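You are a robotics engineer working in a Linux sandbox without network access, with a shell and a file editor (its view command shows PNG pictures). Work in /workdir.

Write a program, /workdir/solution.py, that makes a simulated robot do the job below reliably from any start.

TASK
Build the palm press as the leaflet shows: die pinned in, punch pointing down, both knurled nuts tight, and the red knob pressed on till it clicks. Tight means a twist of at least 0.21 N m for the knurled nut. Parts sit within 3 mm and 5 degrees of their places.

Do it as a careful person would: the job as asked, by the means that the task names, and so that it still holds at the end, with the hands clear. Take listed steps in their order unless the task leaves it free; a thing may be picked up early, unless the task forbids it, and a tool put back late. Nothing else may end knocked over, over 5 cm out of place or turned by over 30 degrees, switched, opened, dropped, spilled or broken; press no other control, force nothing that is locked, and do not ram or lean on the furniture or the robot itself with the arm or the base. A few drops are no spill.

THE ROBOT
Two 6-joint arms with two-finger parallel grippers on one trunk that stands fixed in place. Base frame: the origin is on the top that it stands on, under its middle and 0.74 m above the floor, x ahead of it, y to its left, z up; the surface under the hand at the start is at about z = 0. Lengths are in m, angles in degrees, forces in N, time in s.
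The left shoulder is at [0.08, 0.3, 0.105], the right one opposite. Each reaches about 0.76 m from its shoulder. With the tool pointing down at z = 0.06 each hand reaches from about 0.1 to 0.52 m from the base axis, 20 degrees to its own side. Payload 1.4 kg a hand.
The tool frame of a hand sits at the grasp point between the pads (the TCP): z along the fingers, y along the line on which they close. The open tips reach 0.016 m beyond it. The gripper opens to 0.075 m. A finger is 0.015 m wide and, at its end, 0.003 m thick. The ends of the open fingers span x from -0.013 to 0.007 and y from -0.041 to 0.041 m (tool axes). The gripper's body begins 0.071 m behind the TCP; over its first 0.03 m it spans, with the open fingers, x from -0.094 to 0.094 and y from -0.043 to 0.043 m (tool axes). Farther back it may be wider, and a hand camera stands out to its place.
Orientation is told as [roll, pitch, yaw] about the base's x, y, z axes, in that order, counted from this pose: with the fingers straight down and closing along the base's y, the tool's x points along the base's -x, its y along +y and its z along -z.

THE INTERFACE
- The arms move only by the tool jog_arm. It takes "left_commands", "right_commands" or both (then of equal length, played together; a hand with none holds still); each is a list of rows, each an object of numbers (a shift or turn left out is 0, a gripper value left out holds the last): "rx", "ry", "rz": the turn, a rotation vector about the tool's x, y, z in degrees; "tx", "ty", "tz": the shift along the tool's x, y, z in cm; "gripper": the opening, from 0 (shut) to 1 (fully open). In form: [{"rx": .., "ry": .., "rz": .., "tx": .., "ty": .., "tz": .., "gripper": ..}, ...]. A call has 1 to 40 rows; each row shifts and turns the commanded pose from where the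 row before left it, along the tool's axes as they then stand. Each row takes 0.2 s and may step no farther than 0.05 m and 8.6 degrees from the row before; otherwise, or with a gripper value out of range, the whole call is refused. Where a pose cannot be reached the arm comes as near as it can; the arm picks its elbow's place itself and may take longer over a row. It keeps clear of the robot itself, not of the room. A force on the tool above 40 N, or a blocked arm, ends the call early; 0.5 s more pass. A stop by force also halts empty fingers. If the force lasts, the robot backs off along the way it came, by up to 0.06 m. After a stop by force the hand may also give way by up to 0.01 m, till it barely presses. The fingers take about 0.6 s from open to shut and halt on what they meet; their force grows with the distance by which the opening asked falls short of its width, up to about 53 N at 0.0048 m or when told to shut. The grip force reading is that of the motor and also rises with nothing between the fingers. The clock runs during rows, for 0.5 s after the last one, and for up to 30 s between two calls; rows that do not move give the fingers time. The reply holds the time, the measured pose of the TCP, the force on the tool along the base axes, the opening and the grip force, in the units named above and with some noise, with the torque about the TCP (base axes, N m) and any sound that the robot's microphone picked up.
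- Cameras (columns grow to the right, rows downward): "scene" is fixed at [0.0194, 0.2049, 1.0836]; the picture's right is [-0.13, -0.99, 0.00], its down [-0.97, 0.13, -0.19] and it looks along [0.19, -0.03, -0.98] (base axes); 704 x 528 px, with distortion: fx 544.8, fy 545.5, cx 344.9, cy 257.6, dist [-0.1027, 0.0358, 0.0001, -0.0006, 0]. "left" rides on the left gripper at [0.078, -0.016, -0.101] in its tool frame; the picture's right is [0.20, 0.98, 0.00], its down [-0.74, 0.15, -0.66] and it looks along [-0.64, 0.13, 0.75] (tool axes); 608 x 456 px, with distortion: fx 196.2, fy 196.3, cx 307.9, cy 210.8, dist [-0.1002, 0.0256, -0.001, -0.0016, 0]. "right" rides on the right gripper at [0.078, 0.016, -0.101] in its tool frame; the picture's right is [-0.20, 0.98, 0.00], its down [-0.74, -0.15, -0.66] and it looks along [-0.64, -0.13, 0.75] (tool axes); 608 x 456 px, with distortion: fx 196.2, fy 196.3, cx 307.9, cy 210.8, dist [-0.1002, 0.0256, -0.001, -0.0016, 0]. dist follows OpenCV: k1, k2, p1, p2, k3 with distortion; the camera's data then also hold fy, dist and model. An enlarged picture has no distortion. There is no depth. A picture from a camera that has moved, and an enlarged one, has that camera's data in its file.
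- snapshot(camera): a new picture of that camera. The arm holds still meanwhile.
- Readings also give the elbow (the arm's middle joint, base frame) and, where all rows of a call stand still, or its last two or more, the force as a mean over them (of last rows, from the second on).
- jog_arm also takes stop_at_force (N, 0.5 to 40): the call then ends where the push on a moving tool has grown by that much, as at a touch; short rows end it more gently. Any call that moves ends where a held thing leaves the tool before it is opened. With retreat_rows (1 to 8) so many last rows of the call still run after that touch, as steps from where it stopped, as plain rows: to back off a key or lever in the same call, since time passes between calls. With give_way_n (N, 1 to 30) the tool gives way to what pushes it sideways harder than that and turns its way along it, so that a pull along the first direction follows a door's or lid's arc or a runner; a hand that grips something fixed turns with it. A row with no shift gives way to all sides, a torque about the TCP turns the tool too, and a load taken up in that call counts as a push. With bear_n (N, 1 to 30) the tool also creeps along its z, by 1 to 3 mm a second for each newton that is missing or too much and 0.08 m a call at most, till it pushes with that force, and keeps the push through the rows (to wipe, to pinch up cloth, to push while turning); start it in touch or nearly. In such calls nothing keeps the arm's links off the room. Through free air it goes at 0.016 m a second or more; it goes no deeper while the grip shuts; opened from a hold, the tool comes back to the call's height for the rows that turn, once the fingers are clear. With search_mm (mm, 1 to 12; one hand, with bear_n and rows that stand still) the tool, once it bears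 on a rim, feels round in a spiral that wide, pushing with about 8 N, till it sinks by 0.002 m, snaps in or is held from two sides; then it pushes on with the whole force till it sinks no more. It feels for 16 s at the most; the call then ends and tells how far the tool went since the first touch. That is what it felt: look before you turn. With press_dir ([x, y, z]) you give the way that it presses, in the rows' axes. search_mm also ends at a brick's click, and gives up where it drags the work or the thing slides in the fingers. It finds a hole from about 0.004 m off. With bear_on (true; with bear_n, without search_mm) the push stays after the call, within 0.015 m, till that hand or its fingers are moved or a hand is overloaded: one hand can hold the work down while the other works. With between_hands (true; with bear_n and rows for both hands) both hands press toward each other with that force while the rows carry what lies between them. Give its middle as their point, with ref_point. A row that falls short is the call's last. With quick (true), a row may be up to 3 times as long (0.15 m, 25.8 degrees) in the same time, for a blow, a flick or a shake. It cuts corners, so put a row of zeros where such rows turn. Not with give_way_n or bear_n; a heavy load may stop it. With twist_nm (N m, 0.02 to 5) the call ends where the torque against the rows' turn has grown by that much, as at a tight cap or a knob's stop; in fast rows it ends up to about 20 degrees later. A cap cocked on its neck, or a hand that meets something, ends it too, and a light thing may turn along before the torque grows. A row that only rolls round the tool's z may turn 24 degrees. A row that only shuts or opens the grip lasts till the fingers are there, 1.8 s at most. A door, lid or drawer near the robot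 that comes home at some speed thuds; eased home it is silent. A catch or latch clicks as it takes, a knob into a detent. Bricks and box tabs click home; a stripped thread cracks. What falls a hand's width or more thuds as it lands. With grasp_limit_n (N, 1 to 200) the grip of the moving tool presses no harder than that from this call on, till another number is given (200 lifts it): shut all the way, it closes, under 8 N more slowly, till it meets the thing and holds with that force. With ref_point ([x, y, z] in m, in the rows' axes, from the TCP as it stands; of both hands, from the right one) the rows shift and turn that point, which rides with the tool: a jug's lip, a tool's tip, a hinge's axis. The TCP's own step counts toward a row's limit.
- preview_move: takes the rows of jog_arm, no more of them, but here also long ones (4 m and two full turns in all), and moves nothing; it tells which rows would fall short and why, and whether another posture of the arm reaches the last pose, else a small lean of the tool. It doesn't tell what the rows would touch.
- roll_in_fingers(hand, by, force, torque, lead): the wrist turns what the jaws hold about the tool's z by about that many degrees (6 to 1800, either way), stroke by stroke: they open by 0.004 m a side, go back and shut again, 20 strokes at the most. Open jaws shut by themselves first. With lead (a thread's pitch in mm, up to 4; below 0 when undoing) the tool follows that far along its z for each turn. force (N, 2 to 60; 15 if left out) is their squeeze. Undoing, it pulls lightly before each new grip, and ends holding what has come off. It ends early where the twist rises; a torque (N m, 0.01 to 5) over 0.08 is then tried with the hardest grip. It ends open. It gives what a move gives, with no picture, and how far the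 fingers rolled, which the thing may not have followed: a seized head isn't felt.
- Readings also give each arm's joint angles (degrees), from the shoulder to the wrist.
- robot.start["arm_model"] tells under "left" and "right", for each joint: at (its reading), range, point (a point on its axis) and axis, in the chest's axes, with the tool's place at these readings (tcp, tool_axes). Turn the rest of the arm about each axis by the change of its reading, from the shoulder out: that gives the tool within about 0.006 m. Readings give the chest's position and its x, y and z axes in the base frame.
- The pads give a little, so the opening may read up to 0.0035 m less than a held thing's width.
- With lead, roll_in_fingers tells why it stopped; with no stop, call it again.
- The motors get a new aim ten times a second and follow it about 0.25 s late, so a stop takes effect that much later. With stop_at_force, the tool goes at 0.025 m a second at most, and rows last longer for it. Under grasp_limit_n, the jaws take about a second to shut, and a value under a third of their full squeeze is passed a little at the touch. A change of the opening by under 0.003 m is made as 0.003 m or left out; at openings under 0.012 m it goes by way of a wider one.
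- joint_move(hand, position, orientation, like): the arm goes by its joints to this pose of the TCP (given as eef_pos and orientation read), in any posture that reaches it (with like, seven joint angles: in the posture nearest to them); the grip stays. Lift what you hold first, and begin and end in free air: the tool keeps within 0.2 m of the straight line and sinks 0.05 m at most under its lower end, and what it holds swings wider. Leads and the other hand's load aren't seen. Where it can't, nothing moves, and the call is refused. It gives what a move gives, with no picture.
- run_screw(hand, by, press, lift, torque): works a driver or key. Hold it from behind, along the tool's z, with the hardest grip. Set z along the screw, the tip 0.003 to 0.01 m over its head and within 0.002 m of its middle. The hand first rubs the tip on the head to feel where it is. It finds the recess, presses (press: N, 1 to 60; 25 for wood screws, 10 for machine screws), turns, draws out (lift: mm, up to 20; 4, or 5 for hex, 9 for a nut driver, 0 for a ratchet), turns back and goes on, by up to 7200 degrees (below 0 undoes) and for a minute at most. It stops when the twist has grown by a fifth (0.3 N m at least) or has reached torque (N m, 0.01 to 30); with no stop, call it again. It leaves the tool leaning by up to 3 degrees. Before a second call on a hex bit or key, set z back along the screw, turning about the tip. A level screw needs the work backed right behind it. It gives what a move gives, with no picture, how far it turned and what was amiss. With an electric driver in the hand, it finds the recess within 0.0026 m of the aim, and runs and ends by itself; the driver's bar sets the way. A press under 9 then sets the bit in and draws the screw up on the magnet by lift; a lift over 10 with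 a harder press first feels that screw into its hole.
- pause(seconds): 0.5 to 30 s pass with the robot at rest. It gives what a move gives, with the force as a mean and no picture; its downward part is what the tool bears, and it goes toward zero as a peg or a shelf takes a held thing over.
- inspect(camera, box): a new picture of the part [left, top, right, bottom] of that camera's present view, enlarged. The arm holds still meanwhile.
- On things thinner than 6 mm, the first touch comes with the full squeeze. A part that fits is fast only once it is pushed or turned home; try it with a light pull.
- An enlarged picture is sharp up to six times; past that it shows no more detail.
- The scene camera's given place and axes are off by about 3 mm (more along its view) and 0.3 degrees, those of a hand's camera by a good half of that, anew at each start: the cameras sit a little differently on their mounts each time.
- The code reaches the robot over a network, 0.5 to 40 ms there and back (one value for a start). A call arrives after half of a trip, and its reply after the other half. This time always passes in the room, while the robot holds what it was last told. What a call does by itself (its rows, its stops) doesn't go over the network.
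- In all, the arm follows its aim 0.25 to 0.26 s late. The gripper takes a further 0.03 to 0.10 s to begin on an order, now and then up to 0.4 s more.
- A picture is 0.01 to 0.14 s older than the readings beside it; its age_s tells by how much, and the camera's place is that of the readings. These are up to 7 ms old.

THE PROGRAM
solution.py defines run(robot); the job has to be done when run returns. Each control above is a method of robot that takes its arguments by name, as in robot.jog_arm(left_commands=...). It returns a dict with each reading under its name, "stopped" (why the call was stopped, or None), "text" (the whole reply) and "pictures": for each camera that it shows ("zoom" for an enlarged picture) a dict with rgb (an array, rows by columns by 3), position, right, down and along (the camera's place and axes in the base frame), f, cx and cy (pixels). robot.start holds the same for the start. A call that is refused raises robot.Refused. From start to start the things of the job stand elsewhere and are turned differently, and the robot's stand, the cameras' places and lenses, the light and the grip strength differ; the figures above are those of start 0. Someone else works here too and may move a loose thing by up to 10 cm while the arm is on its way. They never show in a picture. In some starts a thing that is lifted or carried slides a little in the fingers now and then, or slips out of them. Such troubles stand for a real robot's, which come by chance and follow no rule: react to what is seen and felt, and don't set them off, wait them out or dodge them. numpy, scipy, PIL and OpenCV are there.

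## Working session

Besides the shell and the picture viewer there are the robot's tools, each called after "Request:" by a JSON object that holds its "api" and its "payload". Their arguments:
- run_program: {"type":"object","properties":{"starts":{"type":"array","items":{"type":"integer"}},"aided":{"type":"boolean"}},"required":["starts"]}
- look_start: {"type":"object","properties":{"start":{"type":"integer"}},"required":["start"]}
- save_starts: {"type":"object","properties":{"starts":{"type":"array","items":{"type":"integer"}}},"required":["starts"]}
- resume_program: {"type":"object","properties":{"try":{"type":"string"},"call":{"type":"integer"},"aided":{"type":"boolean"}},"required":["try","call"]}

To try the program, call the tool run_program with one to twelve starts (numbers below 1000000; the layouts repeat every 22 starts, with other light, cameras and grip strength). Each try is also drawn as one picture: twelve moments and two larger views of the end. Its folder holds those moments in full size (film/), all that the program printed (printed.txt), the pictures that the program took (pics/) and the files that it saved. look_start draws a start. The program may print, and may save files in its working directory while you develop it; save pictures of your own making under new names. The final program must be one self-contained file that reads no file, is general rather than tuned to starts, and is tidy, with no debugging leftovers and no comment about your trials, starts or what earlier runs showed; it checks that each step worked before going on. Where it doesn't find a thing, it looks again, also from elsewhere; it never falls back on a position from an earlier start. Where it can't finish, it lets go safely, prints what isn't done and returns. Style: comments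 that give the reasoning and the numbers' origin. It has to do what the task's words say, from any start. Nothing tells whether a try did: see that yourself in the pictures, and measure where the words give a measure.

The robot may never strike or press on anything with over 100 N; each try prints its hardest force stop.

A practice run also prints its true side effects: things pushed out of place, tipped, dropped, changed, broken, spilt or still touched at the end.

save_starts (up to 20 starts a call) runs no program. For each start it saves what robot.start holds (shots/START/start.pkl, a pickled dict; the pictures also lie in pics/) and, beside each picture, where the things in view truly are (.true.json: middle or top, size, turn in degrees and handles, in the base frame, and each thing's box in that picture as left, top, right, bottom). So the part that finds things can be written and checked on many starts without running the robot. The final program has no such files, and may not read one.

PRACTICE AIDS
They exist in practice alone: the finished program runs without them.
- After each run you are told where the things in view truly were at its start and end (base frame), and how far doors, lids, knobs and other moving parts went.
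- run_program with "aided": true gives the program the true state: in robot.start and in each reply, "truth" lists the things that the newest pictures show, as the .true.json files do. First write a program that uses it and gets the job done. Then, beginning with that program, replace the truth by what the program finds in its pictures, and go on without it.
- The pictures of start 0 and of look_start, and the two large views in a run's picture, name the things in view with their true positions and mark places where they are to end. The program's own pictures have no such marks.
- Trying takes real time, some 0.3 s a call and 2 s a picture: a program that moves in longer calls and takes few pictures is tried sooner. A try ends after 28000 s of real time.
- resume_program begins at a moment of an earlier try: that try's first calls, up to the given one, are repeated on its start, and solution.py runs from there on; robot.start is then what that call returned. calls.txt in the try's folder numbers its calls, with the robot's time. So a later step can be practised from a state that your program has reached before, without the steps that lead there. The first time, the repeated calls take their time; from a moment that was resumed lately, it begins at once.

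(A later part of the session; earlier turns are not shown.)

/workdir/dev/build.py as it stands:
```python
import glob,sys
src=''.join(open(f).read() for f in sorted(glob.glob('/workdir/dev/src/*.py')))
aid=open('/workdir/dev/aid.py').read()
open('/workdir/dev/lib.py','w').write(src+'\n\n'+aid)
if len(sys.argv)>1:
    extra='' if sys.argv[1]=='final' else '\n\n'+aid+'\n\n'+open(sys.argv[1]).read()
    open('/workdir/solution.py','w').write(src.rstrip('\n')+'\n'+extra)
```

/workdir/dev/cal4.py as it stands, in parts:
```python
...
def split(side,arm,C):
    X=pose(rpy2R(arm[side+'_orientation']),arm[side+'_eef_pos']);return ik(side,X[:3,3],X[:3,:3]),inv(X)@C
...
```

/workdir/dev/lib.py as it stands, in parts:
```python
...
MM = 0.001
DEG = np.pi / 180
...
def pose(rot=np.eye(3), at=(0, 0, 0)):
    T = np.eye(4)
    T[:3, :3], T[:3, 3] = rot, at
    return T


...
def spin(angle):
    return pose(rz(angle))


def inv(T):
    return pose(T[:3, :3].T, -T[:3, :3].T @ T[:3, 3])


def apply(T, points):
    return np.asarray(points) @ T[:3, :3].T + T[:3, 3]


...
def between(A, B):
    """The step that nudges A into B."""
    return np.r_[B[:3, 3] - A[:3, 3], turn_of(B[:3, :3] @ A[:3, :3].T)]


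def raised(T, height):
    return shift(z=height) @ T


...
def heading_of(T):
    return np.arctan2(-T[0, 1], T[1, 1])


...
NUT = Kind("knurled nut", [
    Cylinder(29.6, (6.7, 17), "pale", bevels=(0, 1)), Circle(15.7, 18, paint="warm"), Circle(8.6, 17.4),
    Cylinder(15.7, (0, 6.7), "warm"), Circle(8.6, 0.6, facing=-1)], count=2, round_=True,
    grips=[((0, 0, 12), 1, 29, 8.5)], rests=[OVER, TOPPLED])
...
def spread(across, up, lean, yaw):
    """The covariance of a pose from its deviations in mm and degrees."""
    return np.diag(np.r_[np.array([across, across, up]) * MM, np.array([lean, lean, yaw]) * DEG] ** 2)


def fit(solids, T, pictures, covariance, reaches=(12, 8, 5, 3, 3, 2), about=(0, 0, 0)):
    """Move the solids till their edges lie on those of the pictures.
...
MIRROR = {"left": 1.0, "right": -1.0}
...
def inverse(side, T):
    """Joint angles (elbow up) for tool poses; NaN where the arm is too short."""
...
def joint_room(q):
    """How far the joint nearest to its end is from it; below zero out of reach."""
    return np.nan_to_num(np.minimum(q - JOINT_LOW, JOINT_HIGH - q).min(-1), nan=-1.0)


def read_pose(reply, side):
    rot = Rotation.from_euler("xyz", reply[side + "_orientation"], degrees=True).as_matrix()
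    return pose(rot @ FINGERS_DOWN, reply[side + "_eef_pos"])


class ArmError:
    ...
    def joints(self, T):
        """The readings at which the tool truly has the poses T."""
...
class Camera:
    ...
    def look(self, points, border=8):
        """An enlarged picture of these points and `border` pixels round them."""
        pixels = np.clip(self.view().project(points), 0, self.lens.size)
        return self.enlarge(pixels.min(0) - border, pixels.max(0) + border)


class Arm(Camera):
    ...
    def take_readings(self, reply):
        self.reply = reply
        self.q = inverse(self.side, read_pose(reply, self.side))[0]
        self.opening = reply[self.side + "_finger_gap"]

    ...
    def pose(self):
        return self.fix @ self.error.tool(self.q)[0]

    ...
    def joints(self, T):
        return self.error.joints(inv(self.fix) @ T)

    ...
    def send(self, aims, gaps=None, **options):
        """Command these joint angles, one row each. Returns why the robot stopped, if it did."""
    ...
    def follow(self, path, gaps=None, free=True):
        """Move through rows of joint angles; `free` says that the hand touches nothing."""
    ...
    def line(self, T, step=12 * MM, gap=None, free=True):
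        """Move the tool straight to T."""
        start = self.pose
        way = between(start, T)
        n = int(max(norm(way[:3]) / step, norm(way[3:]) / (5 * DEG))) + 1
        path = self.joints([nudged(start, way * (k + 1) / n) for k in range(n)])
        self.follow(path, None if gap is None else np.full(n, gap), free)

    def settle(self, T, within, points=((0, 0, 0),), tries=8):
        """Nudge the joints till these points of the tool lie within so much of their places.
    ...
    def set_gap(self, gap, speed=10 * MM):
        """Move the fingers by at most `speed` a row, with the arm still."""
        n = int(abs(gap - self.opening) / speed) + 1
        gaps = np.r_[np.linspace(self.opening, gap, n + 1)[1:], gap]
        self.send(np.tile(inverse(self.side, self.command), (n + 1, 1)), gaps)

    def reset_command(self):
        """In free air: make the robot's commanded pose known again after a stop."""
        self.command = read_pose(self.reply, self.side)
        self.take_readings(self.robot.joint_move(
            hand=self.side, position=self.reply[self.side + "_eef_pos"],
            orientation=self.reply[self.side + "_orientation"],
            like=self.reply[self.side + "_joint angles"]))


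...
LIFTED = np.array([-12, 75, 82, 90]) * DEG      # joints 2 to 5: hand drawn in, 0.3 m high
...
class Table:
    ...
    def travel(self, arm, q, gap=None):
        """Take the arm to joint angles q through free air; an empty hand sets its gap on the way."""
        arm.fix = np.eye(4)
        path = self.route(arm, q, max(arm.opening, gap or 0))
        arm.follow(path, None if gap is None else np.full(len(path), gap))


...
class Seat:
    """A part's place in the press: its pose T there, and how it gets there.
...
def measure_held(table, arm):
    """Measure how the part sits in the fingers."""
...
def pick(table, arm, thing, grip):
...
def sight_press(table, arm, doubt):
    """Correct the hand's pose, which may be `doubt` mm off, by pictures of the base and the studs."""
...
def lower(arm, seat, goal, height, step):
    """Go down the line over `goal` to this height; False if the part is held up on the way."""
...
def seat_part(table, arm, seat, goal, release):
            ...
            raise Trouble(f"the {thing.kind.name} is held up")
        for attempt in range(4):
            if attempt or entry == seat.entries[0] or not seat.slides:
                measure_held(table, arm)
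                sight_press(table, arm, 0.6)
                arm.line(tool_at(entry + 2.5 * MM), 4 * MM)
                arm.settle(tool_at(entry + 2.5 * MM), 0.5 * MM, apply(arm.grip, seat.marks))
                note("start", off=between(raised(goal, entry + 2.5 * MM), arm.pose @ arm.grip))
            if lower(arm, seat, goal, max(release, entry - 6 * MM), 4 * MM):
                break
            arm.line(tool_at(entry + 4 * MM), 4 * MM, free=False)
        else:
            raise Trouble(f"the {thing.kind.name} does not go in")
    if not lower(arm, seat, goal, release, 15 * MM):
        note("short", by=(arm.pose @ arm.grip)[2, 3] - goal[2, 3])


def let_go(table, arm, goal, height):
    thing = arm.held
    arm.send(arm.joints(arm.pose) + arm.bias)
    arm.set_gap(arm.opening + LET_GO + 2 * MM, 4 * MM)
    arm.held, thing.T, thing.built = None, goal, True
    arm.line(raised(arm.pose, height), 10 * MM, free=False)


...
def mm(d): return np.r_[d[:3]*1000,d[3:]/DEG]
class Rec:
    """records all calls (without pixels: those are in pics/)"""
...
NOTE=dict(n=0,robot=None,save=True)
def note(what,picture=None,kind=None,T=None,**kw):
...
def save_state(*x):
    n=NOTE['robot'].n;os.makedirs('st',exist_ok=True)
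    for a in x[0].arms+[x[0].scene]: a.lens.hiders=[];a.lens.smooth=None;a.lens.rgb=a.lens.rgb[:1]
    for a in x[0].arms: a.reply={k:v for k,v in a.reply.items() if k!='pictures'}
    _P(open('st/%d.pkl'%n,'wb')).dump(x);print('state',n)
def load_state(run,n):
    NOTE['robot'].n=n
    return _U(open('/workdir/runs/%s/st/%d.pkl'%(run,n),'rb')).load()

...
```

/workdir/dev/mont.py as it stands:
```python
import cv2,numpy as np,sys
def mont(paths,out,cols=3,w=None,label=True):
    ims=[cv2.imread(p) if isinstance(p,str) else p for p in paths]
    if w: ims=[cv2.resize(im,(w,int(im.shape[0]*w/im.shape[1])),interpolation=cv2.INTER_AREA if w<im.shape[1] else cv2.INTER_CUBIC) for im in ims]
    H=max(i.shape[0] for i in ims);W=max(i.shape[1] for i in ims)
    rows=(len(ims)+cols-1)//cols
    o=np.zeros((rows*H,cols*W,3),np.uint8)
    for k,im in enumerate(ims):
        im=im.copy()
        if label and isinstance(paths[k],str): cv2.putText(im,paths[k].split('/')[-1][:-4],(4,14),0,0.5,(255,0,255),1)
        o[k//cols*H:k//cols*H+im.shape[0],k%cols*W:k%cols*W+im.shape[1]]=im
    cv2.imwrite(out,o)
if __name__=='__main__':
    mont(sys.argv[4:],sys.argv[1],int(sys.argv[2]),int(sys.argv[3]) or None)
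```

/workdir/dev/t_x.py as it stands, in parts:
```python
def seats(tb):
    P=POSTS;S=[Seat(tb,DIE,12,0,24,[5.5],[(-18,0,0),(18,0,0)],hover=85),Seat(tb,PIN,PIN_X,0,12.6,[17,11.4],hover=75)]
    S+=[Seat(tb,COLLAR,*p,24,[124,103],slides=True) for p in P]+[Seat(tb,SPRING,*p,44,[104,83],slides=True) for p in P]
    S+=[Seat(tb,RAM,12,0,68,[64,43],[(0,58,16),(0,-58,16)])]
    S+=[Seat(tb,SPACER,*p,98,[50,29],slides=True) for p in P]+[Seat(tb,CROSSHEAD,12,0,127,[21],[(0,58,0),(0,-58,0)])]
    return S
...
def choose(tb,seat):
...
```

```bash
cd /workdir/dev; python3 - <<'E'
p='src/45_hand.py';s=open(p).read()
a=s.index('    def reset_command')
s=s[:a]+'''    def go_slack(self):
        """Command the pose that the hand has: it stops pushing, and the command is known again."""
        self.command = read_pose(self.reply, self.side)
        self.take_readings(self.robot.joint_move(
            hand=self.side, position=self.reply[self.side + "_eef_pos"],
            orientation=self.reply[self.side + "_orientation"],
            like=self.reply[self.side + "_joint angles"]))

    def feel_for_hole(self):
        """With the held part on a rim: the robot's spiral search, pressing straight down."""
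        self.go_slack()
        self.take_readings(self.robot.jog_arm(
            **{self.side + "_commands": [{}] * 3}, bear_n=8, search_mm=4,
            press_dir=[float(v) for v in -self.pose[2, :3]]))
        self.go_slack()
'''
open(p,'w').write(s)
p='src/70_handling.py';s=open(p).read()
old='''            if lower(arm, seat, goal, max(release, entry - 6 * MM), 4 * MM):
                break
'''
new='''            if lower(arm, seat, goal, max(release, entry - 6 * MM), 4 * MM):
                break
            arm.feel_for_hole()
            note("felt", off=between(goal, arm.pose @ arm.grip), text=arm.reply["stopped"])
            if (arm.pose @ arm.grip)[2, 3] - goal[2, 3] < entry - 4 * MM:
                break
'''
assert old in s
s=s.replace(old,new)
open(p,'w').write(s)
E
(cat t_common.py; cat <<'E'
def run(robot):
    robot=NOTE['robot']=Rec(robot);tb,i=load_state('017_start0',457)
    seat=seats(tb)[i];plan,thing,relay=choose(tb,seat);arm=plan.arm;goal=plan.goal
    pick(tb,arm,thing,plan.grip)
    seat_part(tb,arm,seat,plan.goal,plan.release);let_go(tb,arm,plan.goal,seat.hover-plan.release+5*MM)
    p=arm.look(thing.corners,10);note('after',p,thing.kind,thing.T);save_state(tb,0)
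E
) > t_x.py; python3 build.py t_x.py
cat > o_nut.py <<'E'
from lib import *
for by in (.08,-.02,-.12):
  for side in MIRROR:
    for sy in (.058,-.058):
        row=[]
        for tilt in (0,10,15,20,25,30,40):
            H=np.arange(-180,180,5)
            ok=np.ones(len(H),bool)
            for z in (.155,.165,.175):
                q=inverse(side,[hand((.297,by+sy,z),h*DEG,tilt*DEG) for h in H]);ok&=joint_room(q)>5*DEG
            row.append('%d:%s'%(tilt,(H[ok].min(),H[ok].max(),ok.sum()*5) if ok.any() else '-'))
        print(by,side,sy,' '.join(row).replace('np.int64','').replace('(','').replace(')','').replace(', ',','))
E
python3 o_nut.py
```

```text
0.08 left 0.058 0:- 10:-95,25,125 15:-100,35,140 20:-105,35,145 25:-105,35,145 30:-105,40,150 40:-105,35,145
0.08 left -0.058 0:- 10:-55,-40,20 15:-100,5,110 20:-110,15,130 25:-115,15,135 30:-120,20,145 40:-120,20,145
0.08 right 0.058 0:- 10:- 15:- 20:- 25:- 30:25,95,75 40:5,115,115
0.08 right -0.058 0:- 10:- 15:20,85,70 20:0,105,110 25:-5,115,125 30:-10,120,135 40:-15,125,145
-0.02 left 0.058 0:- 10:-75,-20,60 15:-105,10,120 20:-110,15,130 25:-115,20,140 30:-120,20,145 40:-120,25,150
-0.02 left -0.058 0:- 10:- 15:- 20:-85,-30,60 25:-105,-10,100 30:-115,0,120 40:-120,5,130
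-0.02 right 0.058 0:- 10:- 15:35,75,45 20:5,105,105 25:-5,115,125 30:-10,120,135 40:-15,125,145
-0.02 right -0.058 0:- 10:-5,90,100 15:-20,105,130 20:-25,110,140 25:-30,115,150 30:-30,115,150 40:-30,115,150
-0.12 left 0.058 0:- 10:- 15:- 20:-95,-20,80 25:-110,-5,110 30:-115,0,120 40:-125,10,140
-0.12 left -0.058 0:- 10:- 15:- 20:- 25:- 30:- 40:-105,-25,85
-0.12 right 0.058 0:- 10:0,90,95 15:-15,105,125 20:-20,110,135 25:-25,115,145 30:-25,115,145 40:-25,115,145
-0.12 right -0.058 0:- 10:-35,90,130 15:-40,95,140 20:-45,100,150 25:-45,100,150 30:-45,100,150 40:-45,95,145
```

Request:
{"api": "resume_program", "payload": {"try": "runs/017_start0", "call": 457}}

```text
start 0: the program ran to its end; ended at 663 s after 36 calls; force stops 0; side effects: none; picture: runs/020_start0/film.png
truly, at the start (base frame, m): brass die middle [0.212, 0.49, 0.01], turned 134.0 degrees; red die pin middle [0.373, -0.069, 0.018], turned -87.0 degrees; ram plate middle [0.198, 0.298, 0.019], turned 155.0 degrees; green crosshead middle [0.432, 0.061, 0.006], turned -96.0 degrees; push rod middle [0.246, -0.13, 0.049], turned -77.0 degrees; brass collar middle [0.164, 0.068, 0.01], turned 163.0 degrees; yellow press spring middle [0.494, 0.399, 0.02], turned -162.0 degrees; white spacer middle [0.402, -0.275, 0.014], turned -38.0 degrees; brass collar middle [0.374, 0.182, 0.01], turned -120.0 degrees; yellow press spring middle [0.261, 0.212, 0.02], turned -46.0 degrees; white spacer middle [0.377, 0.061, 0.014], turned 76.0 degrees; red palm knob middle [0.383, -0.146, 0.015], turned 59.0 degrees; knurled nut middle [0.141, 0.139, 0.009], turned 172.0 degrees; knurled nut middle [0.149, -0.073, 0.009], turned 158.0 degrees; wooden rest middle [0.405, 0.29, 0.012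], turned -90.0 degrees; press base middle [0.285, 0.08, 0.074], turned -90.0 degrees
truly, at the end (base frame, m): brass die middle [0.281, 0.08, 0.034], turned -90.0 degrees; red die pin middle [0.259, 0.08, 0.031], turned -105.0 degrees; ram plate middle [0.297, 0.081, 0.087], turned 90.0 degrees; green crosshead middle [0.297, 0.079, 0.134], turned -90.0 degrees; push rod middle [0.246, -0.13, 0.049], turned -77.0 degrees; brass collar middle [0.297, 0.138, 0.034], turned -172.0 degrees; yellow press spring middle [0.297, 0.022, 0.064], turned -151.0 degrees; white spacer middle [0.297, 0.022, 0.112], turned 4.0 degrees; brass collar middle [0.297, 0.022, 0.034], turned -164.0 degrees; knurled nut middle [0.141, 0.139, 0.009], turned 172.0 degrees; knurled nut middle [0.149, -0.073, 0.009], turned 158.0 degrees; press base middle [0.285, 0.08, 0.074], turned -90.0 degrees; pin block middle [0.24, -0.104, 0.011], turned -77.0 degrees; leaflet middle [0.584, 0.063, 0.133], turned -87.0 degrees; wooden rest middle [0.405, 0.29, 0.012], turned -90.0 degrees
===== seat crosshead right merit 0.27 tilt 30 pick heading 84 seat heading 90 release 0 plan 0.2s [0.43 0.06 0.01] [0.3  0.08]
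459 lying#1 crosshead merit=0.87 ag=0.78 moved=[ 0.11 -6.55  1.43  0.65 -0.27  0.16]
461 lying#2 crosshead merit=0.65 ag=0.95 moved=[ 0.38  4.33 -0.38 -0.64 -0.1  -0.13]
466 shut  gap=29.7mm force=52.60 aim=[ 0.35 -0.21 -0.3   0.03  0.02  0.01] pulled=[ 0.29  1.27 -0.03  0.39 -0.04  0.02]
467 held#3 crosshead ag=0.87 moved=[ 0.25  0.14 -0.31 -0.15 -0.3  -0.05] grip=[ 1.91  0.33 14.92]
470 held#4 crosshead ag=0.81 moved=[ 0.26  1.29 -0.85  0.35 -0.25  0.07] grip=[ 1.21  0.08 16.26]
472 base#5 press base ag=0.70 moved=[ 0.47  1.   -0.31 -0.56 -0.1  -0.11]
472 base#6 press base ag=0.70 moved=[ 0.47  1.   -0.31 -0.56 -0.1  -0.11]
474 lower  aim=25.0mm off=[-0.62 -1.58 -0.49 -0.33 -0.1   0.07] force=[4.0, 5.0, -0.5]
475 held#7 crosshead ag=0.80 moved=[ 0.07  0.22 -0.1  -0.05 -0.02 -0.08] grip=[ 1.07  0.   16.45]
476 base#8 press base ag=0.85 moved=[ 0.2   0.04  0.14  0.06 -0.01 -0.03]
485 start  off=[-0.17  0.45  0.6   0.07 -0.14  0.07]
486 lower  aim=20.1mm off=[ 0.77 -0.29  1.41  0.07 -0.06 -0.08] force=[2.6, 3.7, -1.3]
487 lower  aim=17.5mm off=[-0.33  1.   -0.65 -0.03 -0.05  0.12] force=[4.5, 5.3, 0.3]
488 lower  aim=15.0mm off=[ 0.73  0.31 -2.36 -0.12  0.04 -0.04] force=[2.9, 2.5, -2.2]
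489 lower  aim=0.00 off=[-0.13  0.97  0.57  0.17 -0.15  0.17] force=[6.4, 5.8, 1.1]
493 after#9 crosshead
state 493
```

```bash
cd /workdir/dev; (cat t_common.py; cat <<'E'
def show(arm,T,what):
    r=arm.reply;extra=[l for l in r['text'].split('\n') if not l.startswith(('left_','right_','chest','t:','left j','right j'))]
    note(what,off=between(T,arm.pose),lead=list(np.round((arm.lead-arm.bias)/DEG,1).tolist()),f=r[arm.side+'_contact_force'],tq=r[arm.side+'_torque'],gap=arm.opening,x=extra)
def run(robot):
    robot=NOTE['robot']=Rec(robot);tb,i=load_state('020_start0',493)
    seat=Seat(tb,NUT,12,58,140,[8]);plan,thing,relay=choose(tb,seat);arm=plan.arm;goal=plan.goal
    for o in tb.arms:
        if o is not arm: tb.travel(o,np.r_[-25*DEG,LIFTED,0])
    pick(tb,arm,thing,plan.grip)
    tool_at=lambda h:raised(goal,h)@inv(arm.grip)
    tb.travel(arm,arm.error.joints(tool_at(seat.hover))[0]);measure_held(tb,arm);sight_press(tb,arm,1.5)
    arm.line(tool_at(10.5*MM),4*MM);arm.settle(tool_at(10.5*MM),.5*MM)
    print(lower(arm,seat,goal,0,3*MM));measure_held(tb,arm);sight_press(tb,arm,.6)
    print('nut at',mm(between(goal,arm.pose@arm.grip)));save_state(tb,goal)
    axis=pose(at=seat.T[:3,3]);h0=heading_of(arm.pose);z0=(arm.pose@arm.grip)[2,3]-goal[2,3]
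    def at(h,z): return axis@spin(h-h0)@inv(axis)@tool_at(z)
    def arc(a,b,z,free=False,gap=None):
        n=int(abs(b-a)/(6*DEG))+2;arm.follow(arm.joints([at(h,z) for h in np.linspace(a,b,n)[1:]]),None if gap is None else np.full(n-1,gap),free=free);show(arm,at(b,z),'arc %.0f z %.1f'%(b/DEG,z*1000))
    hi,lo=25*DEG,-95*DEG
    arc(h0,hi,z0-2*MM);arc(hi,lo,z0-2*MM);measure_held(tb,arm)
    arm.line(at(lo,z0+4*MM),3*MM,free=False);show(arm,at(lo,z0),'pull')
    arm.line(at(lo,z0),3*MM,free=False);show(arm,at(lo,z0),'back');save_state(tb,goal,z0,h0)
    for k in range(4):
        arm.set_gap(38*MM);z=z0-(k+1)*.42*MM
        arc(lo,hi,z,True);arm.settle(at(hi,z),1*MM)
        pic=arm.look(apply(raised(goal,z),NUT.corners),10);T,ag,_=fit(NUT.solids,raised(goal,z),[pic],spread(.7,3,2,1));note('nut',pic,NUT,T,ag=ag,off=between(goal,T))
        arm.set_gap(21*MM,4*MM);show(arm,at(hi,z),'shut');arc(hi,lo,z)
    save_state(tb,goal,z0,h0)
E
) > t_x.py; python3 build.py t_x.py
```

```text
(no output)
```

Request:
{"api": "resume_program", "payload": {"try": "runs/020_start0", "call": 493}}

```text
start 0: the program ran to its end; ended at 776 s after 60 calls; force stops 0; side effects: pp nut2 is still touched; picture: runs/021_start0/film.png
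truly, at the start (base frame, m): brass die middle [0.212, 0.49, 0.01], turned 134.0 degrees; red die pin middle [0.373, -0.069, 0.018], turned -87.0 degrees; ram plate middle [0.198, 0.298, 0.019], turned 155.0 degrees; green crosshead middle [0.432, 0.061, 0.006], turned -96.0 degrees; push rod middle [0.246, -0.13, 0.049], turned -77.0 degrees; brass collar middle [0.164, 0.068, 0.01], turned 163.0 degrees; yellow press spring middle [0.494, 0.399, 0.02], turned -162.0 degrees; white spacer middle [0.402, -0.275, 0.014], turned -38.0 degrees; brass collar middle [0.374, 0.182, 0.01], turned -120.0 degrees; yellow press spring middle [0.261, 0.212, 0.02], turned -46.0 degrees; white spacer middle [0.377, 0.061, 0.014], turned 76.0 degrees; red palm knob middle [0.383, -0.146, 0.015], turned 59.0 degrees; knurled nut middle [0.141, 0.139, 0.009], turned 172.0 degrees; knurled nut middle [0.149, -0.073, 0.009], turned 158.0 degrees; wooden rest middle [0.405, 0.29, 0.012], turned -90.0 degrees; press base middle [0.285, 0.08, 0.074], turned -90.0 degrees
truly, at the end (base frame, m): brass die middle [0.281, 0.08, 0.034], turned -90.0 degrees; red die pin middle [0.259, 0.081, 0.031], turned -105.0 degrees; ram plate middle [0.298, 0.081, 0.087], turned 90.0 degrees; green crosshead middle [0.298, 0.08, 0.134], turned -90.0 degrees; push rod middle [0.246, -0.13, 0.049], turned -77.0 degrees; brass collar middle [0.297, 0.138, 0.034], turned -172.0 degrees; brass collar middle [0.297, 0.022, 0.034], turned -164.0 degrees; red palm knob middle [0.383, -0.146, 0.015], turned 59.0 degrees; knurled nut middle [0.141, 0.139, 0.009], turned 172.0 degrees; knurled nut middle [0.297, 0.138, 0.155], turned -23.0 degrees; press base middle [0.285, 0.08, 0.074], turned -90.0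 degrees; wooden rest middle [0.405, 0.29, 0.012], turned -90.0 degrees; pin block middle [0.24, -0.104, 0.011], turned -77.0 degrees; leaflet middle [0.584, 0.063, 0.133], turned -87.0 degrees
ip=[ 0.49  0.11 11.31]
524 pull  off=[ 0.33 -0.65 -0.09  0.19  0.32 -0.29] lead=[-0.1, 0.3, -1.0, 0.9, 0.3, -0.4] f=[-2.2, -0.2, -4.1] tq=[-0.14, -0.28, -0.01] gap=28.1mm x=[]
525 back  off=[ 0.33 -0.37  0.06  0.07  0.15 -0.12] lead=[-0.1, -0.8, 0.7, -0.5, 0.4, 0.2] f=[3.2, -3.7, 1.8] tq=[0.2, 0.22, 0.01] gap=28.1mm x=[]
state 525
527 arc 25 z 6.4  off=[ 1.21  0.38  0.32 -0.2   0.04 -0.15] lead=[0.3, 0.6, -0.4, 0.5, 0.6, 0.5] f=[-1.5, 2.0, -3.0] tq=[-0.1, -0.02, -0.05] gap=38.1mm x=[]
531 nut#12 knurled nut ag=0.63 off=[ 0.45  0.2   6.68 -0.14 -0.03  0.  ]
532 shut  off=[-0.42 -0.3  -0.84  0.13  0.03  0.15] lead=[-0.3, 0.5, 0.2, -0.3, -0.4, -0.5] f=[0.1, -0.3, 2.4] tq=[0.03, 0.04, 0.0] gap=27.5mm x=[]
533 arc -95 z 6.4  off=[ 0.35  0.44 -0.96  0.26 -0.08  0.34] lead=[-0.3, 0.5, -0.6, 0.6, -0.7, -0.8] f=[-4.2, 0.9, -4.6] tq=[-0.02, -0.16, 0.06] gap=27.3mm x=[]
535 arc 25 z 6.0  off=[ 0.65  0.33 -0.08 -0.17 -0.21  0.3 ] lead=[0.2, 0.7, -0.5, 0.6, 0.4, 0.1] f=[-2.7, 2.6, -3.4] tq=[-0.06, -0.02, -0.06] gap=38.3mm x=[]
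536 nut#13 knurled nut ag=0.64 off=[ 0.43 -0.39  5.98  0.17 -0.22 -0.  ]
537 shut  off=[ 0.95 -0.07  0.02 -0.17 -0.21  0.3 ] lead=[0.2, 0.6, -0.4, 0.5, 0.4, 0.1] f=[-2.0, 3.5, 0.1] tq=[-0.21, -0.14, 0.02] gap=28.1mm x=[]
538 arc -95 z 6.0  off=[ 0.24 -1.16 -0.13 -0.12  0.17  0.09] lead=[-0.1, 0.2, -0.2, 0.4, -0.2, -0.4] f=[-3.7, -0.1, 0.2] tq=[-0.1, -0.41, 0.08] gap=28.1mm x=[]
540 arc 25 z 5.6  off=[ 1.05  0.62  1.23 -0.01 -0.34  0.03] lead=[0.2, 0.6, -0.4, 0.5, 0.3, 0.3] f=[-1.6, 3.5, -3.9] tq=[-0.05, 0.02, -0.02] gap=38.1mm x=[]
543 nut#14 knurled nut ag=0.66 off=[ 0.3  -0.77  5.73  0.19 -0.34 -0.  ]
544 shut  off=[-0.05 -0.53  0.75 -0.13 -0.07 -0.06] lead=[0.2, -0.3, 0.7, -0.3, -0.3, 0.3] f=[3.5, -2.8, 2.1] tq=[0.28, 0.32, 0.02] gap=28.1mm x=[]
545 arc -95 z 5.6  off=[ 0.45 -0.45 -0.14  0.06 -0.05  0.25] lead=[-0.2, 0.4, -0.3, 0.5, -0.5, -0.5] f=[-4.3, 1.1, -0.3] tq=[-0.18, -0.37, 0.11] gap=28.1mm x=[]
547 arc 25 z 5.2  off=[ 1.05  0.32  0.7  -0.27 -0.45 -0.08] lead=[0.2, 0.8, -0.5, 0.7, 0.4, 0.4] f=[-1.6, 3.0, -2.9] tq=[-0.08, -0.04, -0.07] gap=38.1mm x=[]
551 nut#15 knurled nut ag=0.63 off=[ 0.13 -0.76  5.77  0.03 -0.24 -0.  ]
552 shut  off=[ 0.05 -0.55  1.81 -0.35 -0.27 -0.17] lead=[0.3, -0.3, 0.6, -0.2, -0.1, -0.0] f=[2.5, -1.7, 1.0] tq=[0.06, 0.06, 0.05] gap=27.3mm x=[]
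553 arc -95 z 5.2  off=[ 0.03 -0.89  1.24 -0.3   0.08  0.93] lead=[-0.1, 0.6, -0.2, 0.5, -0.2, -1.2] f=[-1.9, -0.5, 0.4] tq=[-0.07, 0.25, 0.08] gap=27.3mm x=[]
state 553
```

```bash
cd /workdir; head -26 runs/021_start0/printed.txt | cut -c1-230;  n=runs/021_start0/n; python3 dev/mont.py view/a.png 3 500 $n/008* $n/012* $n/015*
```

```text
===== seat knurled nut left merit 0.89 tilt 20 pick heading -82 seat heading -30 release 0 plan 0.5s [ 0.15 -0.07  0.01] [0.3  0.14]
496 lying#1 knurled nut merit=0.70 ag=0.61 moved=[-1.33  0.19 -0.22  0.06  0.06 -0.  ]
498 lying#2 knurled nut merit=0.50 ag=0.60 moved=[ 1.59  0.29  0.09 -0.13  0.09  0.02]
504 shut  gap=28.1mm force=51.00 aim=[-0.31  0.58 -0.63  0.14  0.07 -0.09] pulled=[ 0.29 -0.01  0.   -0.   -0.    0.1 ]
505 held#3 knurled nut ag=0.74 moved=[ 0.06  0.44  0.72 -0.15  0.06  0.  ] grip=[ 0.42  0.08 11.1 ]
508 held#4 knurled nut ag=0.72 moved=[ 0.2  -0.08 -0.17 -0.08 -0.04  0.  ] grip=[ 0.29  0.13 11.32]
511 base#5 press base ag=0.76 moved=[ 0.09 -0.63  0.08 -0.07  0.12 -0.27]
511 base#6 press base ag=0.76 moved=[ 0.09 -0.63  0.08 -0.07  0.12 -0.27]
511 base#7 press base ag=0.76 moved=[ 0.09 -0.63  0.08 -0.07  0.12 -0.27]
515 lower  aim=7.2mm off=[-0.06  0.96  2.66  0.17 -0.31  0.04] force=[2.8, -0.9, 2.1]
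516 lower  aim=6.8mm off=[ 0.6  -0.57  0.08 -0.2  -0.2   0.11] force=[-0.4, 1.0, 2.7]
517 lower  aim=3.9mm off=[ 0.6  -0.47  3.   -0.2  -0.2   0.11] force=[1.1, -1.6, 6.0]
False
518 held#8 knurled nut ag=0.73 moved=[ 0.08 -0.02 -0.04  0.15  0.15  0.  ] grip=[ 0.19  0.14 11.4 ]
520 base#9 press base ag=0.80 moved=[ 0.14  0.06 -0.12  0.03 -0.08  0.  ]
520 base#10 press base ag=0.80 moved=[ 0.14  0.06 -0.12  0.03 -0.08  0.  ]
nut at [ 0.94 -0.38  6.86 -0.02 -0.12  0.11]
state 520
521 arc 25 z 4.9  off=[ 0.63  0.13  2.21  0.05 -0.3  -2.27] lead=[0.1, 0.8, -0.3, 0.8, 0.5, 2.6] f=[-1.3, 2.6, -0.8] tq=[0.05, 0.04, -0.35] gap=28.1mm x=[]
522 arc -95 z 4.9  off=[ 0.23 -0.94  1.51 -0.33 -0.04  0.42] lead=[-0.0, 0.6, -0.1, 0.4, -0.2, -0.7] f=[-4.6, 0.9, -3.3] tq=[-0.21, -0.35, 0.07] gap=28.1mm x=[]
523 held#11 knurled nut ag=0.72 moved=[-0.03  0.34 -0.02  0.21  0.11 -0.  ] grip=[ 0.49  0.11 11.31]
524 pull  off=[ 0.33 -0.65 -0.09  0.19  0.32 -0.29] lead=[-0.1, 0.3, -1.0, 0.9, 0.3, -0.4] f=[-2.2, -0.2, -4.1] tq=[-0.14, -0.28, -0.01] gap=28.1mm x=[]
525 back  off=[ 0.33 -0.37  0.06  0.07  0.15 -0.12] lead=[-0.1, -0.8, 0.7, -0.5, 0.4, 0.2] f=[3.2, -3.7, 1.8] tq=[0.2, 0.22, 0.01] gap=28.1mm x=[]
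state 525
527 arc 25 z 6.4  off=[ 1.21  0.38  0.32 -0.2   0.04 -0.15] lead=[0.3, 0.6, -0.4, 0.5, 0.6, 0.5] f=[-1.5, 2.0, -3.0] tq=[-0.1, -0.02, -0.05] gap=38.1mm x=[]
531 nut#12 knurled nut ag=0.63 off=[ 0.45  0.2   6.68 -0.14 -0.03  0.  ]
```

View /workdir/view/a.png

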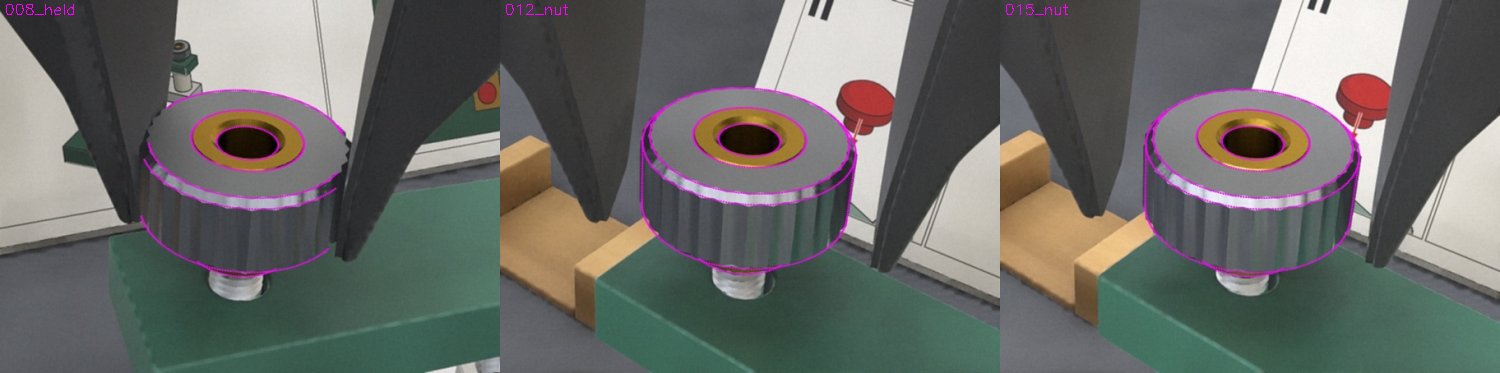

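```bash
cd /workdir/dev; (cat t_common.py; cat <<'E'
def show(arm,T,what):
    r=arm.reply;extra=[l for l in r['text'].split('\n') if not l.startswith(('left_','right_','chest','t:','left j','right j'))]
    note(what,off=between(T,arm.pose),lead=list(np.round((arm.lead-arm.bias)/DEG,1).tolist()),tq=r[arm.side+'_torque'],gap=arm.opening,x=extra)
def run(robot):
    robot=NOTE['robot']=Rec(robot);tb,goal,z0,h0=load_state('021_start0',553);arm=tb.arms[0]
    tool_at=lambda h:raised(goal,h)@inv(arm.grip)
    axis=pose(at=goal[:3,3])
    def at(h,z): return axis@spin(h-h0)@inv(axis)@tool_at(z)
    def arc(a,b,z,free=False,gap=None):
        n=int(abs(b-a)/(6*DEG))+2;arm.follow(arm.joints([at(h,z) for h in np.linspace(a,b,n)[1:]]),None if gap is None else np.full(n-1,gap),free=free)
    hi,lo=25*DEG,-95*DEG;z=5.5*MM
    for k in range(30):
        arm.set_gap(38*MM)
        arc(lo,hi,z,True)
        pic=arm.look(apply(raised(goal,z),NUT.corners),10);T,ag,_=fit(NUT.solids,raised(goal,z),[pic],spread(.7,2,2,1));z=T[2,3]-goal[2,3]
        arm.set_gap(21*MM,4*MM);h=hi;tight=False
        for b in np.linspace(hi,lo,2 if z>1.5*MM else 9)[1:]:
            arc(h,b,z);h=b
            lag=between(at(b,z),arm.pose)[5]
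            if lag>1.5*DEG or b==lo: show(arm,at(b,z),'k %d z %.1f h %.0f'%(k,z*1000,b/DEG))
            if lag>3*DEG: tight=True;break
        if tight: break
    save_state(tb,goal,z0,h0)
    for more in (3,3,3):
        h-=more*DEG;arm.send(arm.joints(at(h,z))[[0,0,0]]+arm.bias);show(arm,at(h,z),'more');print(heading_of(arm.pose)/DEG,arm.reply['left_mean force'])
    arm.go_slack();arm.set_gap(38*MM);arm.line(raised(arm.pose,.03))
    save_state(tb,goal,z0,h0)
E
) > t_x.py; python3 build.py t_x.py
```

```text
(no output)
```

Request:
{"api": "resume_program", "payload": {"try": "runs/021_start0", "call": 553, "aided": true}}

```text
start 0: the program crashed; ended at 1234 s after 156 calls; force stops 0; side effects: none; picture: runs/022_start0/film.png
truly, at the start (base frame, m): brass die middle [0.212, 0.49, 0.01], turned 134.0 degrees; red die pin middle [0.373, -0.069, 0.018], turned -87.0 degrees; ram plate middle [0.198, 0.298, 0.019], turned 155.0 degrees; green crosshead middle [0.432, 0.061, 0.006], turned -96.0 degrees; push rod middle [0.246, -0.13, 0.049], turned -77.0 degrees; brass collar middle [0.164, 0.068, 0.01], turned 163.0 degrees; yellow press spring middle [0.494, 0.399, 0.02], turned -162.0 degrees; white spacer middle [0.402, -0.275, 0.014], turned -38.0 degrees; brass collar middle [0.374, 0.182, 0.01], turned -120.0 degrees; yellow press spring middle [0.261, 0.212, 0.02], turned -46.0 degrees; white spacer middle [0.377, 0.061, 0.014], turned 76.0 degrees; red palm knob middle [0.383, -0.146, 0.015], turned 59.0 degrees; knurled nut middle [0.141, 0.139, 0.009], turned 172.0 degrees; knurled nut middle [0.149, -0.073, 0.009], turned 158.0 degrees; wooden rest middle [0.405, 0.29, 0.012], turned -90.0 degrees; press base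 middle [0.285, 0.08, 0.074], turned -90.0 degrees
truly, at the end (base frame, m): ram plate middle [0.298, 0.08, 0.087], turned 90.0 degrees; green crosshead middle [0.298, 0.079, 0.134], turned -90.0 degrees; push rod middle [0.247, -0.131, 0.049], turned -80.0 degrees; brass collar middle [0.297, 0.138, 0.034], turned -172.0 degrees; white spacer middle [0.298, 0.138, 0.112], turned -1.0 degrees; red palm knob middle [0.383, -0.146, 0.015], turned 59.0 degrees; knurled nut middle [0.141, 0.139, 0.009], turned 172.0 degrees; press base middle [0.285, 0.08, 0.074], turned -90.0 degrees; pin block middle [0.242, -0.104, 0.011], turned -79.0 degrees; wooden rest middle [0.405, 0.29, 0.012], turned -90.0 degrees; leaflet middle [0.584, 0.063, 0.133], turned -87.0 degrees
-25.98 -56.34 -10.57  -0.71   5.02  -1.83] lead=[-39.4, -5.1, 2.3, 2.1, 1.7, -10.5] tq=[0.01, -0.14, 0.07] gap=20.8mm x=[]
673 k 23 z 5.5 h -95  off=[-14.94 -58.88  -7.19  -1.59   1.46  -2.12] lead=[-38.7, -4.4, 2.2, 4.5, 0.1, -9.8] tq=[0.02, -0.04, 0.03] gap=21.3mm x=[]
678 k 24 z 6.0 h -95  off=[-15.28 -56.84  -4.46  -1.63   1.39  -2.38] lead=[-38.0, -4.1, 2.5, 3.8, 0.1, -9.3] tq=[-0.01, -0.08, 0.02] gap=21.3mm x=[]
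683 k 25 z 6.1 h -95  off=[-17.57 -55.92  -3.26  -1.71   1.5   -2.51] lead=[-37.6, -3.7, 2.3, 3.5, 0.3, -9.3] tq=[-0.02, -0.06, 0.05] gap=21.3mm x=[]
688 k 26 z 5.4 h -95  off=[-16.58 -55.06  -2.27  -1.5    1.43  -1.72] lead=[-37.4, -3.7, 2.5, 3.4, -0.1, -9.9] tq=[0.02, -0.08, 0.07] gap=20.8mm x=[]
693 k 27 z 5.0 h -95  off=[-17.77 -54.22  -1.78  -1.29   1.51  -2.06] lead=[-37.1, -3.7, 2.7, 2.9, -0.1, -9.6] tq=[-0.02, -0.02, 0.06] gap=20.8mm x=[]
698 k 28 z 5.1 h -95  off=[-17.89 -52.65  -1.93  -1.21   1.5   -2.16] lead=[-36.6, -3.5, 2.4, 2.8, -0.2, -9.3] tq=[-0.05, -0.12, 0.03] gap=20.8mm x=[]
703 k 29 z 5.1 h -95  off=[-19.69 -52.25  -1.02  -1.24   1.96  -2.03] lead=[-36.2, -3.4, 2.5, 2.3, 0.1, -9.5] tq=[0.0, -0.03, 0.06] gap=20.8mm x=[]
state 703
704 more  off=[-101.82  -99.21   -3.28    0.92    1.4   -27.35] lead=[-28.8, -3.3, 2.9, -0.4, 0.3, -1.6] tq=[-0.07, 0.05, 0.08] gap=20.8mm x=[]
-125.45518404540297 [0.06, 1.04, -1.4]
705 more  off=[-102.17  -97.05   -2.28    1.09    1.16  -26.88] lead=[-28.8, -2.8, 2.6, -0.5, 0.0, -2.0] tq=[-0.07, 0.0, 0.03] gap=20.8mm x=[]
-127.98978468886979 [-2.03, 3.31, -3.55]
706 more  off=[-101.71  -96.67   -0.93    1.15    0.65  -27.42] lead=[-28.9, -2.6, 2.8, -0.7, -0.3, -1.5] tq=[-0.06, -0.01, 0.07] gap=20.8mm x=[]
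-131.52842938719624 [-2.75, 3.68, -4.21]
Traceback (most recent call last):
  File "solution.py", line 1645, in run
    arm.go_slack();arm.set_gap(38*MM);arm.line(raised(arm.pose,.03))
                                      ~~~~~~~~^^^^^^^^^^^^^^^^^^^^^^
  File "solution.py", line 911, in line
    self.follow(path, None if gap is None else np.full(n, gap), free)
    ~~~~~~~~~~~^^^^^^^^^^^^^^^^^^^^^^^^^^^^^^^^^^^^^^^^^^^^^^^^^^^^^^
  File "solution.py", line 896, in follow
    raise Trouble(f"the {self.side} arm stopped: {why}")
<run_path>.Trouble: the left arm stopped: out of reach
```

```bash
cd /workdir; head -22 runs/022_start0/printed.txt | cut -c1-200
```

```text
558 k 0 z 5.0 h -95  off=[-26.28 -44.53 -19.2    8.64  11.88  -5.29] lead=[-47.7, -13.9, 10.4, -9.2, -0.3, -5.1] tq=[0.15, -0.14, 0.17] gap=19.7mm x=[]
563 k 1 z 4.4 h -95  off=[-27.56 -44.1  -20.35   8.64  11.88  -5.19] lead=[-47.3, -13.7, 9.9, -8.9, -0.3, -5.4] tq=[0.12, -0.17, 0.14] gap=20.5mm x=[]
568 k 2 z 4.0 h -95  off=[-27.89 -43.29 -20.89   8.13  11.37  -4.65] lead=[-47.0, -12.9, 8.9, -8.0, -0.4, -5.9] tq=[0.15, -0.14, 0.19] gap=20.3mm x=[]
573 k 3 z 3.6 h -95  off=[-28.48 -45.43 -21.81   7.6   11.03  -4.47] lead=[-46.9, -12.6, 8.3, -7.0, -0.2, -6.5] tq=[0.07, -0.24, 0.16] gap=20.3mm x=[]
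578 k 4 z 3.8 h -95  off=[-28.38 -43.22 -21.46   7.94  10.52  -4.3 ] lead=[-46.5, -12.1, 7.8, -6.9, -0.8, -6.7] tq=[0.09, -0.22, 0.2] gap=19.7mm x=[]
583 k 5 z 3.7 h -95  off=[-28.63 -42.89 -21.89   7.1   10.62  -3.95] lead=[-45.8, -11.6, 7.1, -6.2, -0.1, -6.8] tq=[0.12, -0.14, 0.16] gap=20.0mm x=[]
588 k 6 z 3.6 h -95  off=[-29.4  -42.83 -22.61   7.3   10.4   -4.08] lead=[-45.6, -11.4, 6.7, -6.0, -0.4, -7.0] tq=[0.06, -0.21, 0.2] gap=20.5mm x=[]
593 k 7 z 3.6 h -95  off=[-29.59 -44.61 -24.37   6.87  10.45  -3.61] lead=[-45.3, -11.3, 6.2, -5.1, -0.1, -7.7] tq=[0.05, -0.25, 0.2] gap=20.0mm x=[]
598 k 8 z 3.5 h -95  off=[-30.58 -42.12 -24.92   7.19  10.62  -3.65] lead=[-44.7, -11.1, 5.8, -5.3, -0.2, -7.5] tq=[0.15, -0.18, 0.18] gap=20.3mm x=[]
603 k 9 z 3.4 h -95  off=[-31.09 -44.66 -26.57   6.23  10.13  -3.42] lead=[-44.3, -10.4, 4.7, -3.8, 0.2, -7.8] tq=[0.06, -0.18, 0.19] gap=20.0mm x=[]
608 k 10 z 3.5 h -95  off=[-31.4  -43.47 -26.62   6.11   9.96  -3.47] lead=[-43.9, -10.0, 4.3, -3.6, 0.1, -8.0] tq=[0.03, -0.17, 0.13] gap=20.5mm x=[]
613 k 11 z 3.3 h -95  off=[-31.21 -45.26 -26.52   5.7    9.9   -3.36] lead=[-43.5, -10.0, 4.2, -3.3, 0.4, -8.3] tq=[0.02, -0.21, 0.2] gap=20.0mm x=[]
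618 k 12 z 3.5 h -95  off=[-31.62 -44.96 -26.29   5.44   9.64  -2.88] lead=[-43.3, -9.5, 3.8, -2.8, 0.4, -8.9] tq=[0.03, -0.22, 0.17] gap=20.5mm x=[]
623 k 13 z 3.6 h -95  off=[-29.99 -48.49 -22.76   4.08   8.93  -3.27] lead=[-42.9, -9.0, 4.1, -2.2, 1.0, -8.6] tq=[0.05, -0.19, 0.07] gap=20.3mm x=[]
628 k 14 z 3.9 h -95  off=[-30.08 -45.4  -23.38   4.84   8.75  -2.7 ] lead=[-42.4, -8.8, 3.7, -2.3, 0.2, -9.0] tq=[0.04, -0.16, 0.17] gap=20.5mm x=[]
633 k 15 z 4.0 h -95  off=[-29.04 -47.93 -20.86   3.43   7.85  -2.41] lead=[-41.9, -7.8, 3.2, -1.1, 0.6, -9.4] tq=[0.05, -0.15, 0.12] gap=20.5mm x=[]
638 k 16 z 4.3 h -95  off=[-28.26 -49.73 -18.52   2.87   7.25  -2.41] lead=[-41.6, -7.5, 3.3, -0.8, 0.6, -9.6] tq=[0.01, -0.17, 0.13] gap=20.0mm x=[]
643 k 17 z 4.4 h -95  off=[-28.2  -47.79 -17.61   2.84   7.25  -2.11] lead=[-41.1, -7.2, 3.2, -0.9, 0.6, -9.6] tq=[0.01, -0.12, 0.15] gap=20.8mm x=[]
648 k 18 z 4.4 h -95  off=[-27.9  -46.92 -18.19   3.03   7.32  -1.63] lead=[-40.7, -7.2, 3.2, -0.9, 0.5, -9.9] tq=[0.02, -0.13, 0.1] gap=20.3mm x=[]
653 k 19 z 4.6 h -95  off=[-27.61 -47.71 -16.22   2.68   6.79  -1.45] lead=[-40.3, -6.8, 3.2, -0.6, 0.3, -10.3] tq=[0.06, -0.1, 0.12] gap=20.5mm x=[]
658 k 20 z 4.5 h -95  off=[-15.56 -56.69  -7.13  -0.41   2.77  -1.99] lead=[-39.8, -5.6, 3.8, 2.4, 0.1, -9.7] tq=[0.11, 0.01, 0.12] gap=20.8mm x=[]
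663 k 21 z 4.8 h -95  off=[-27.05 -54.51 -13.51   0.06   5.68  -1.9 ] lead=[-39.7, -5.5, 2.3, 1.6, 1.6, -10.3] tq=[-0.01, -0.09, 0.04] gap=20.5mm x=[]
```

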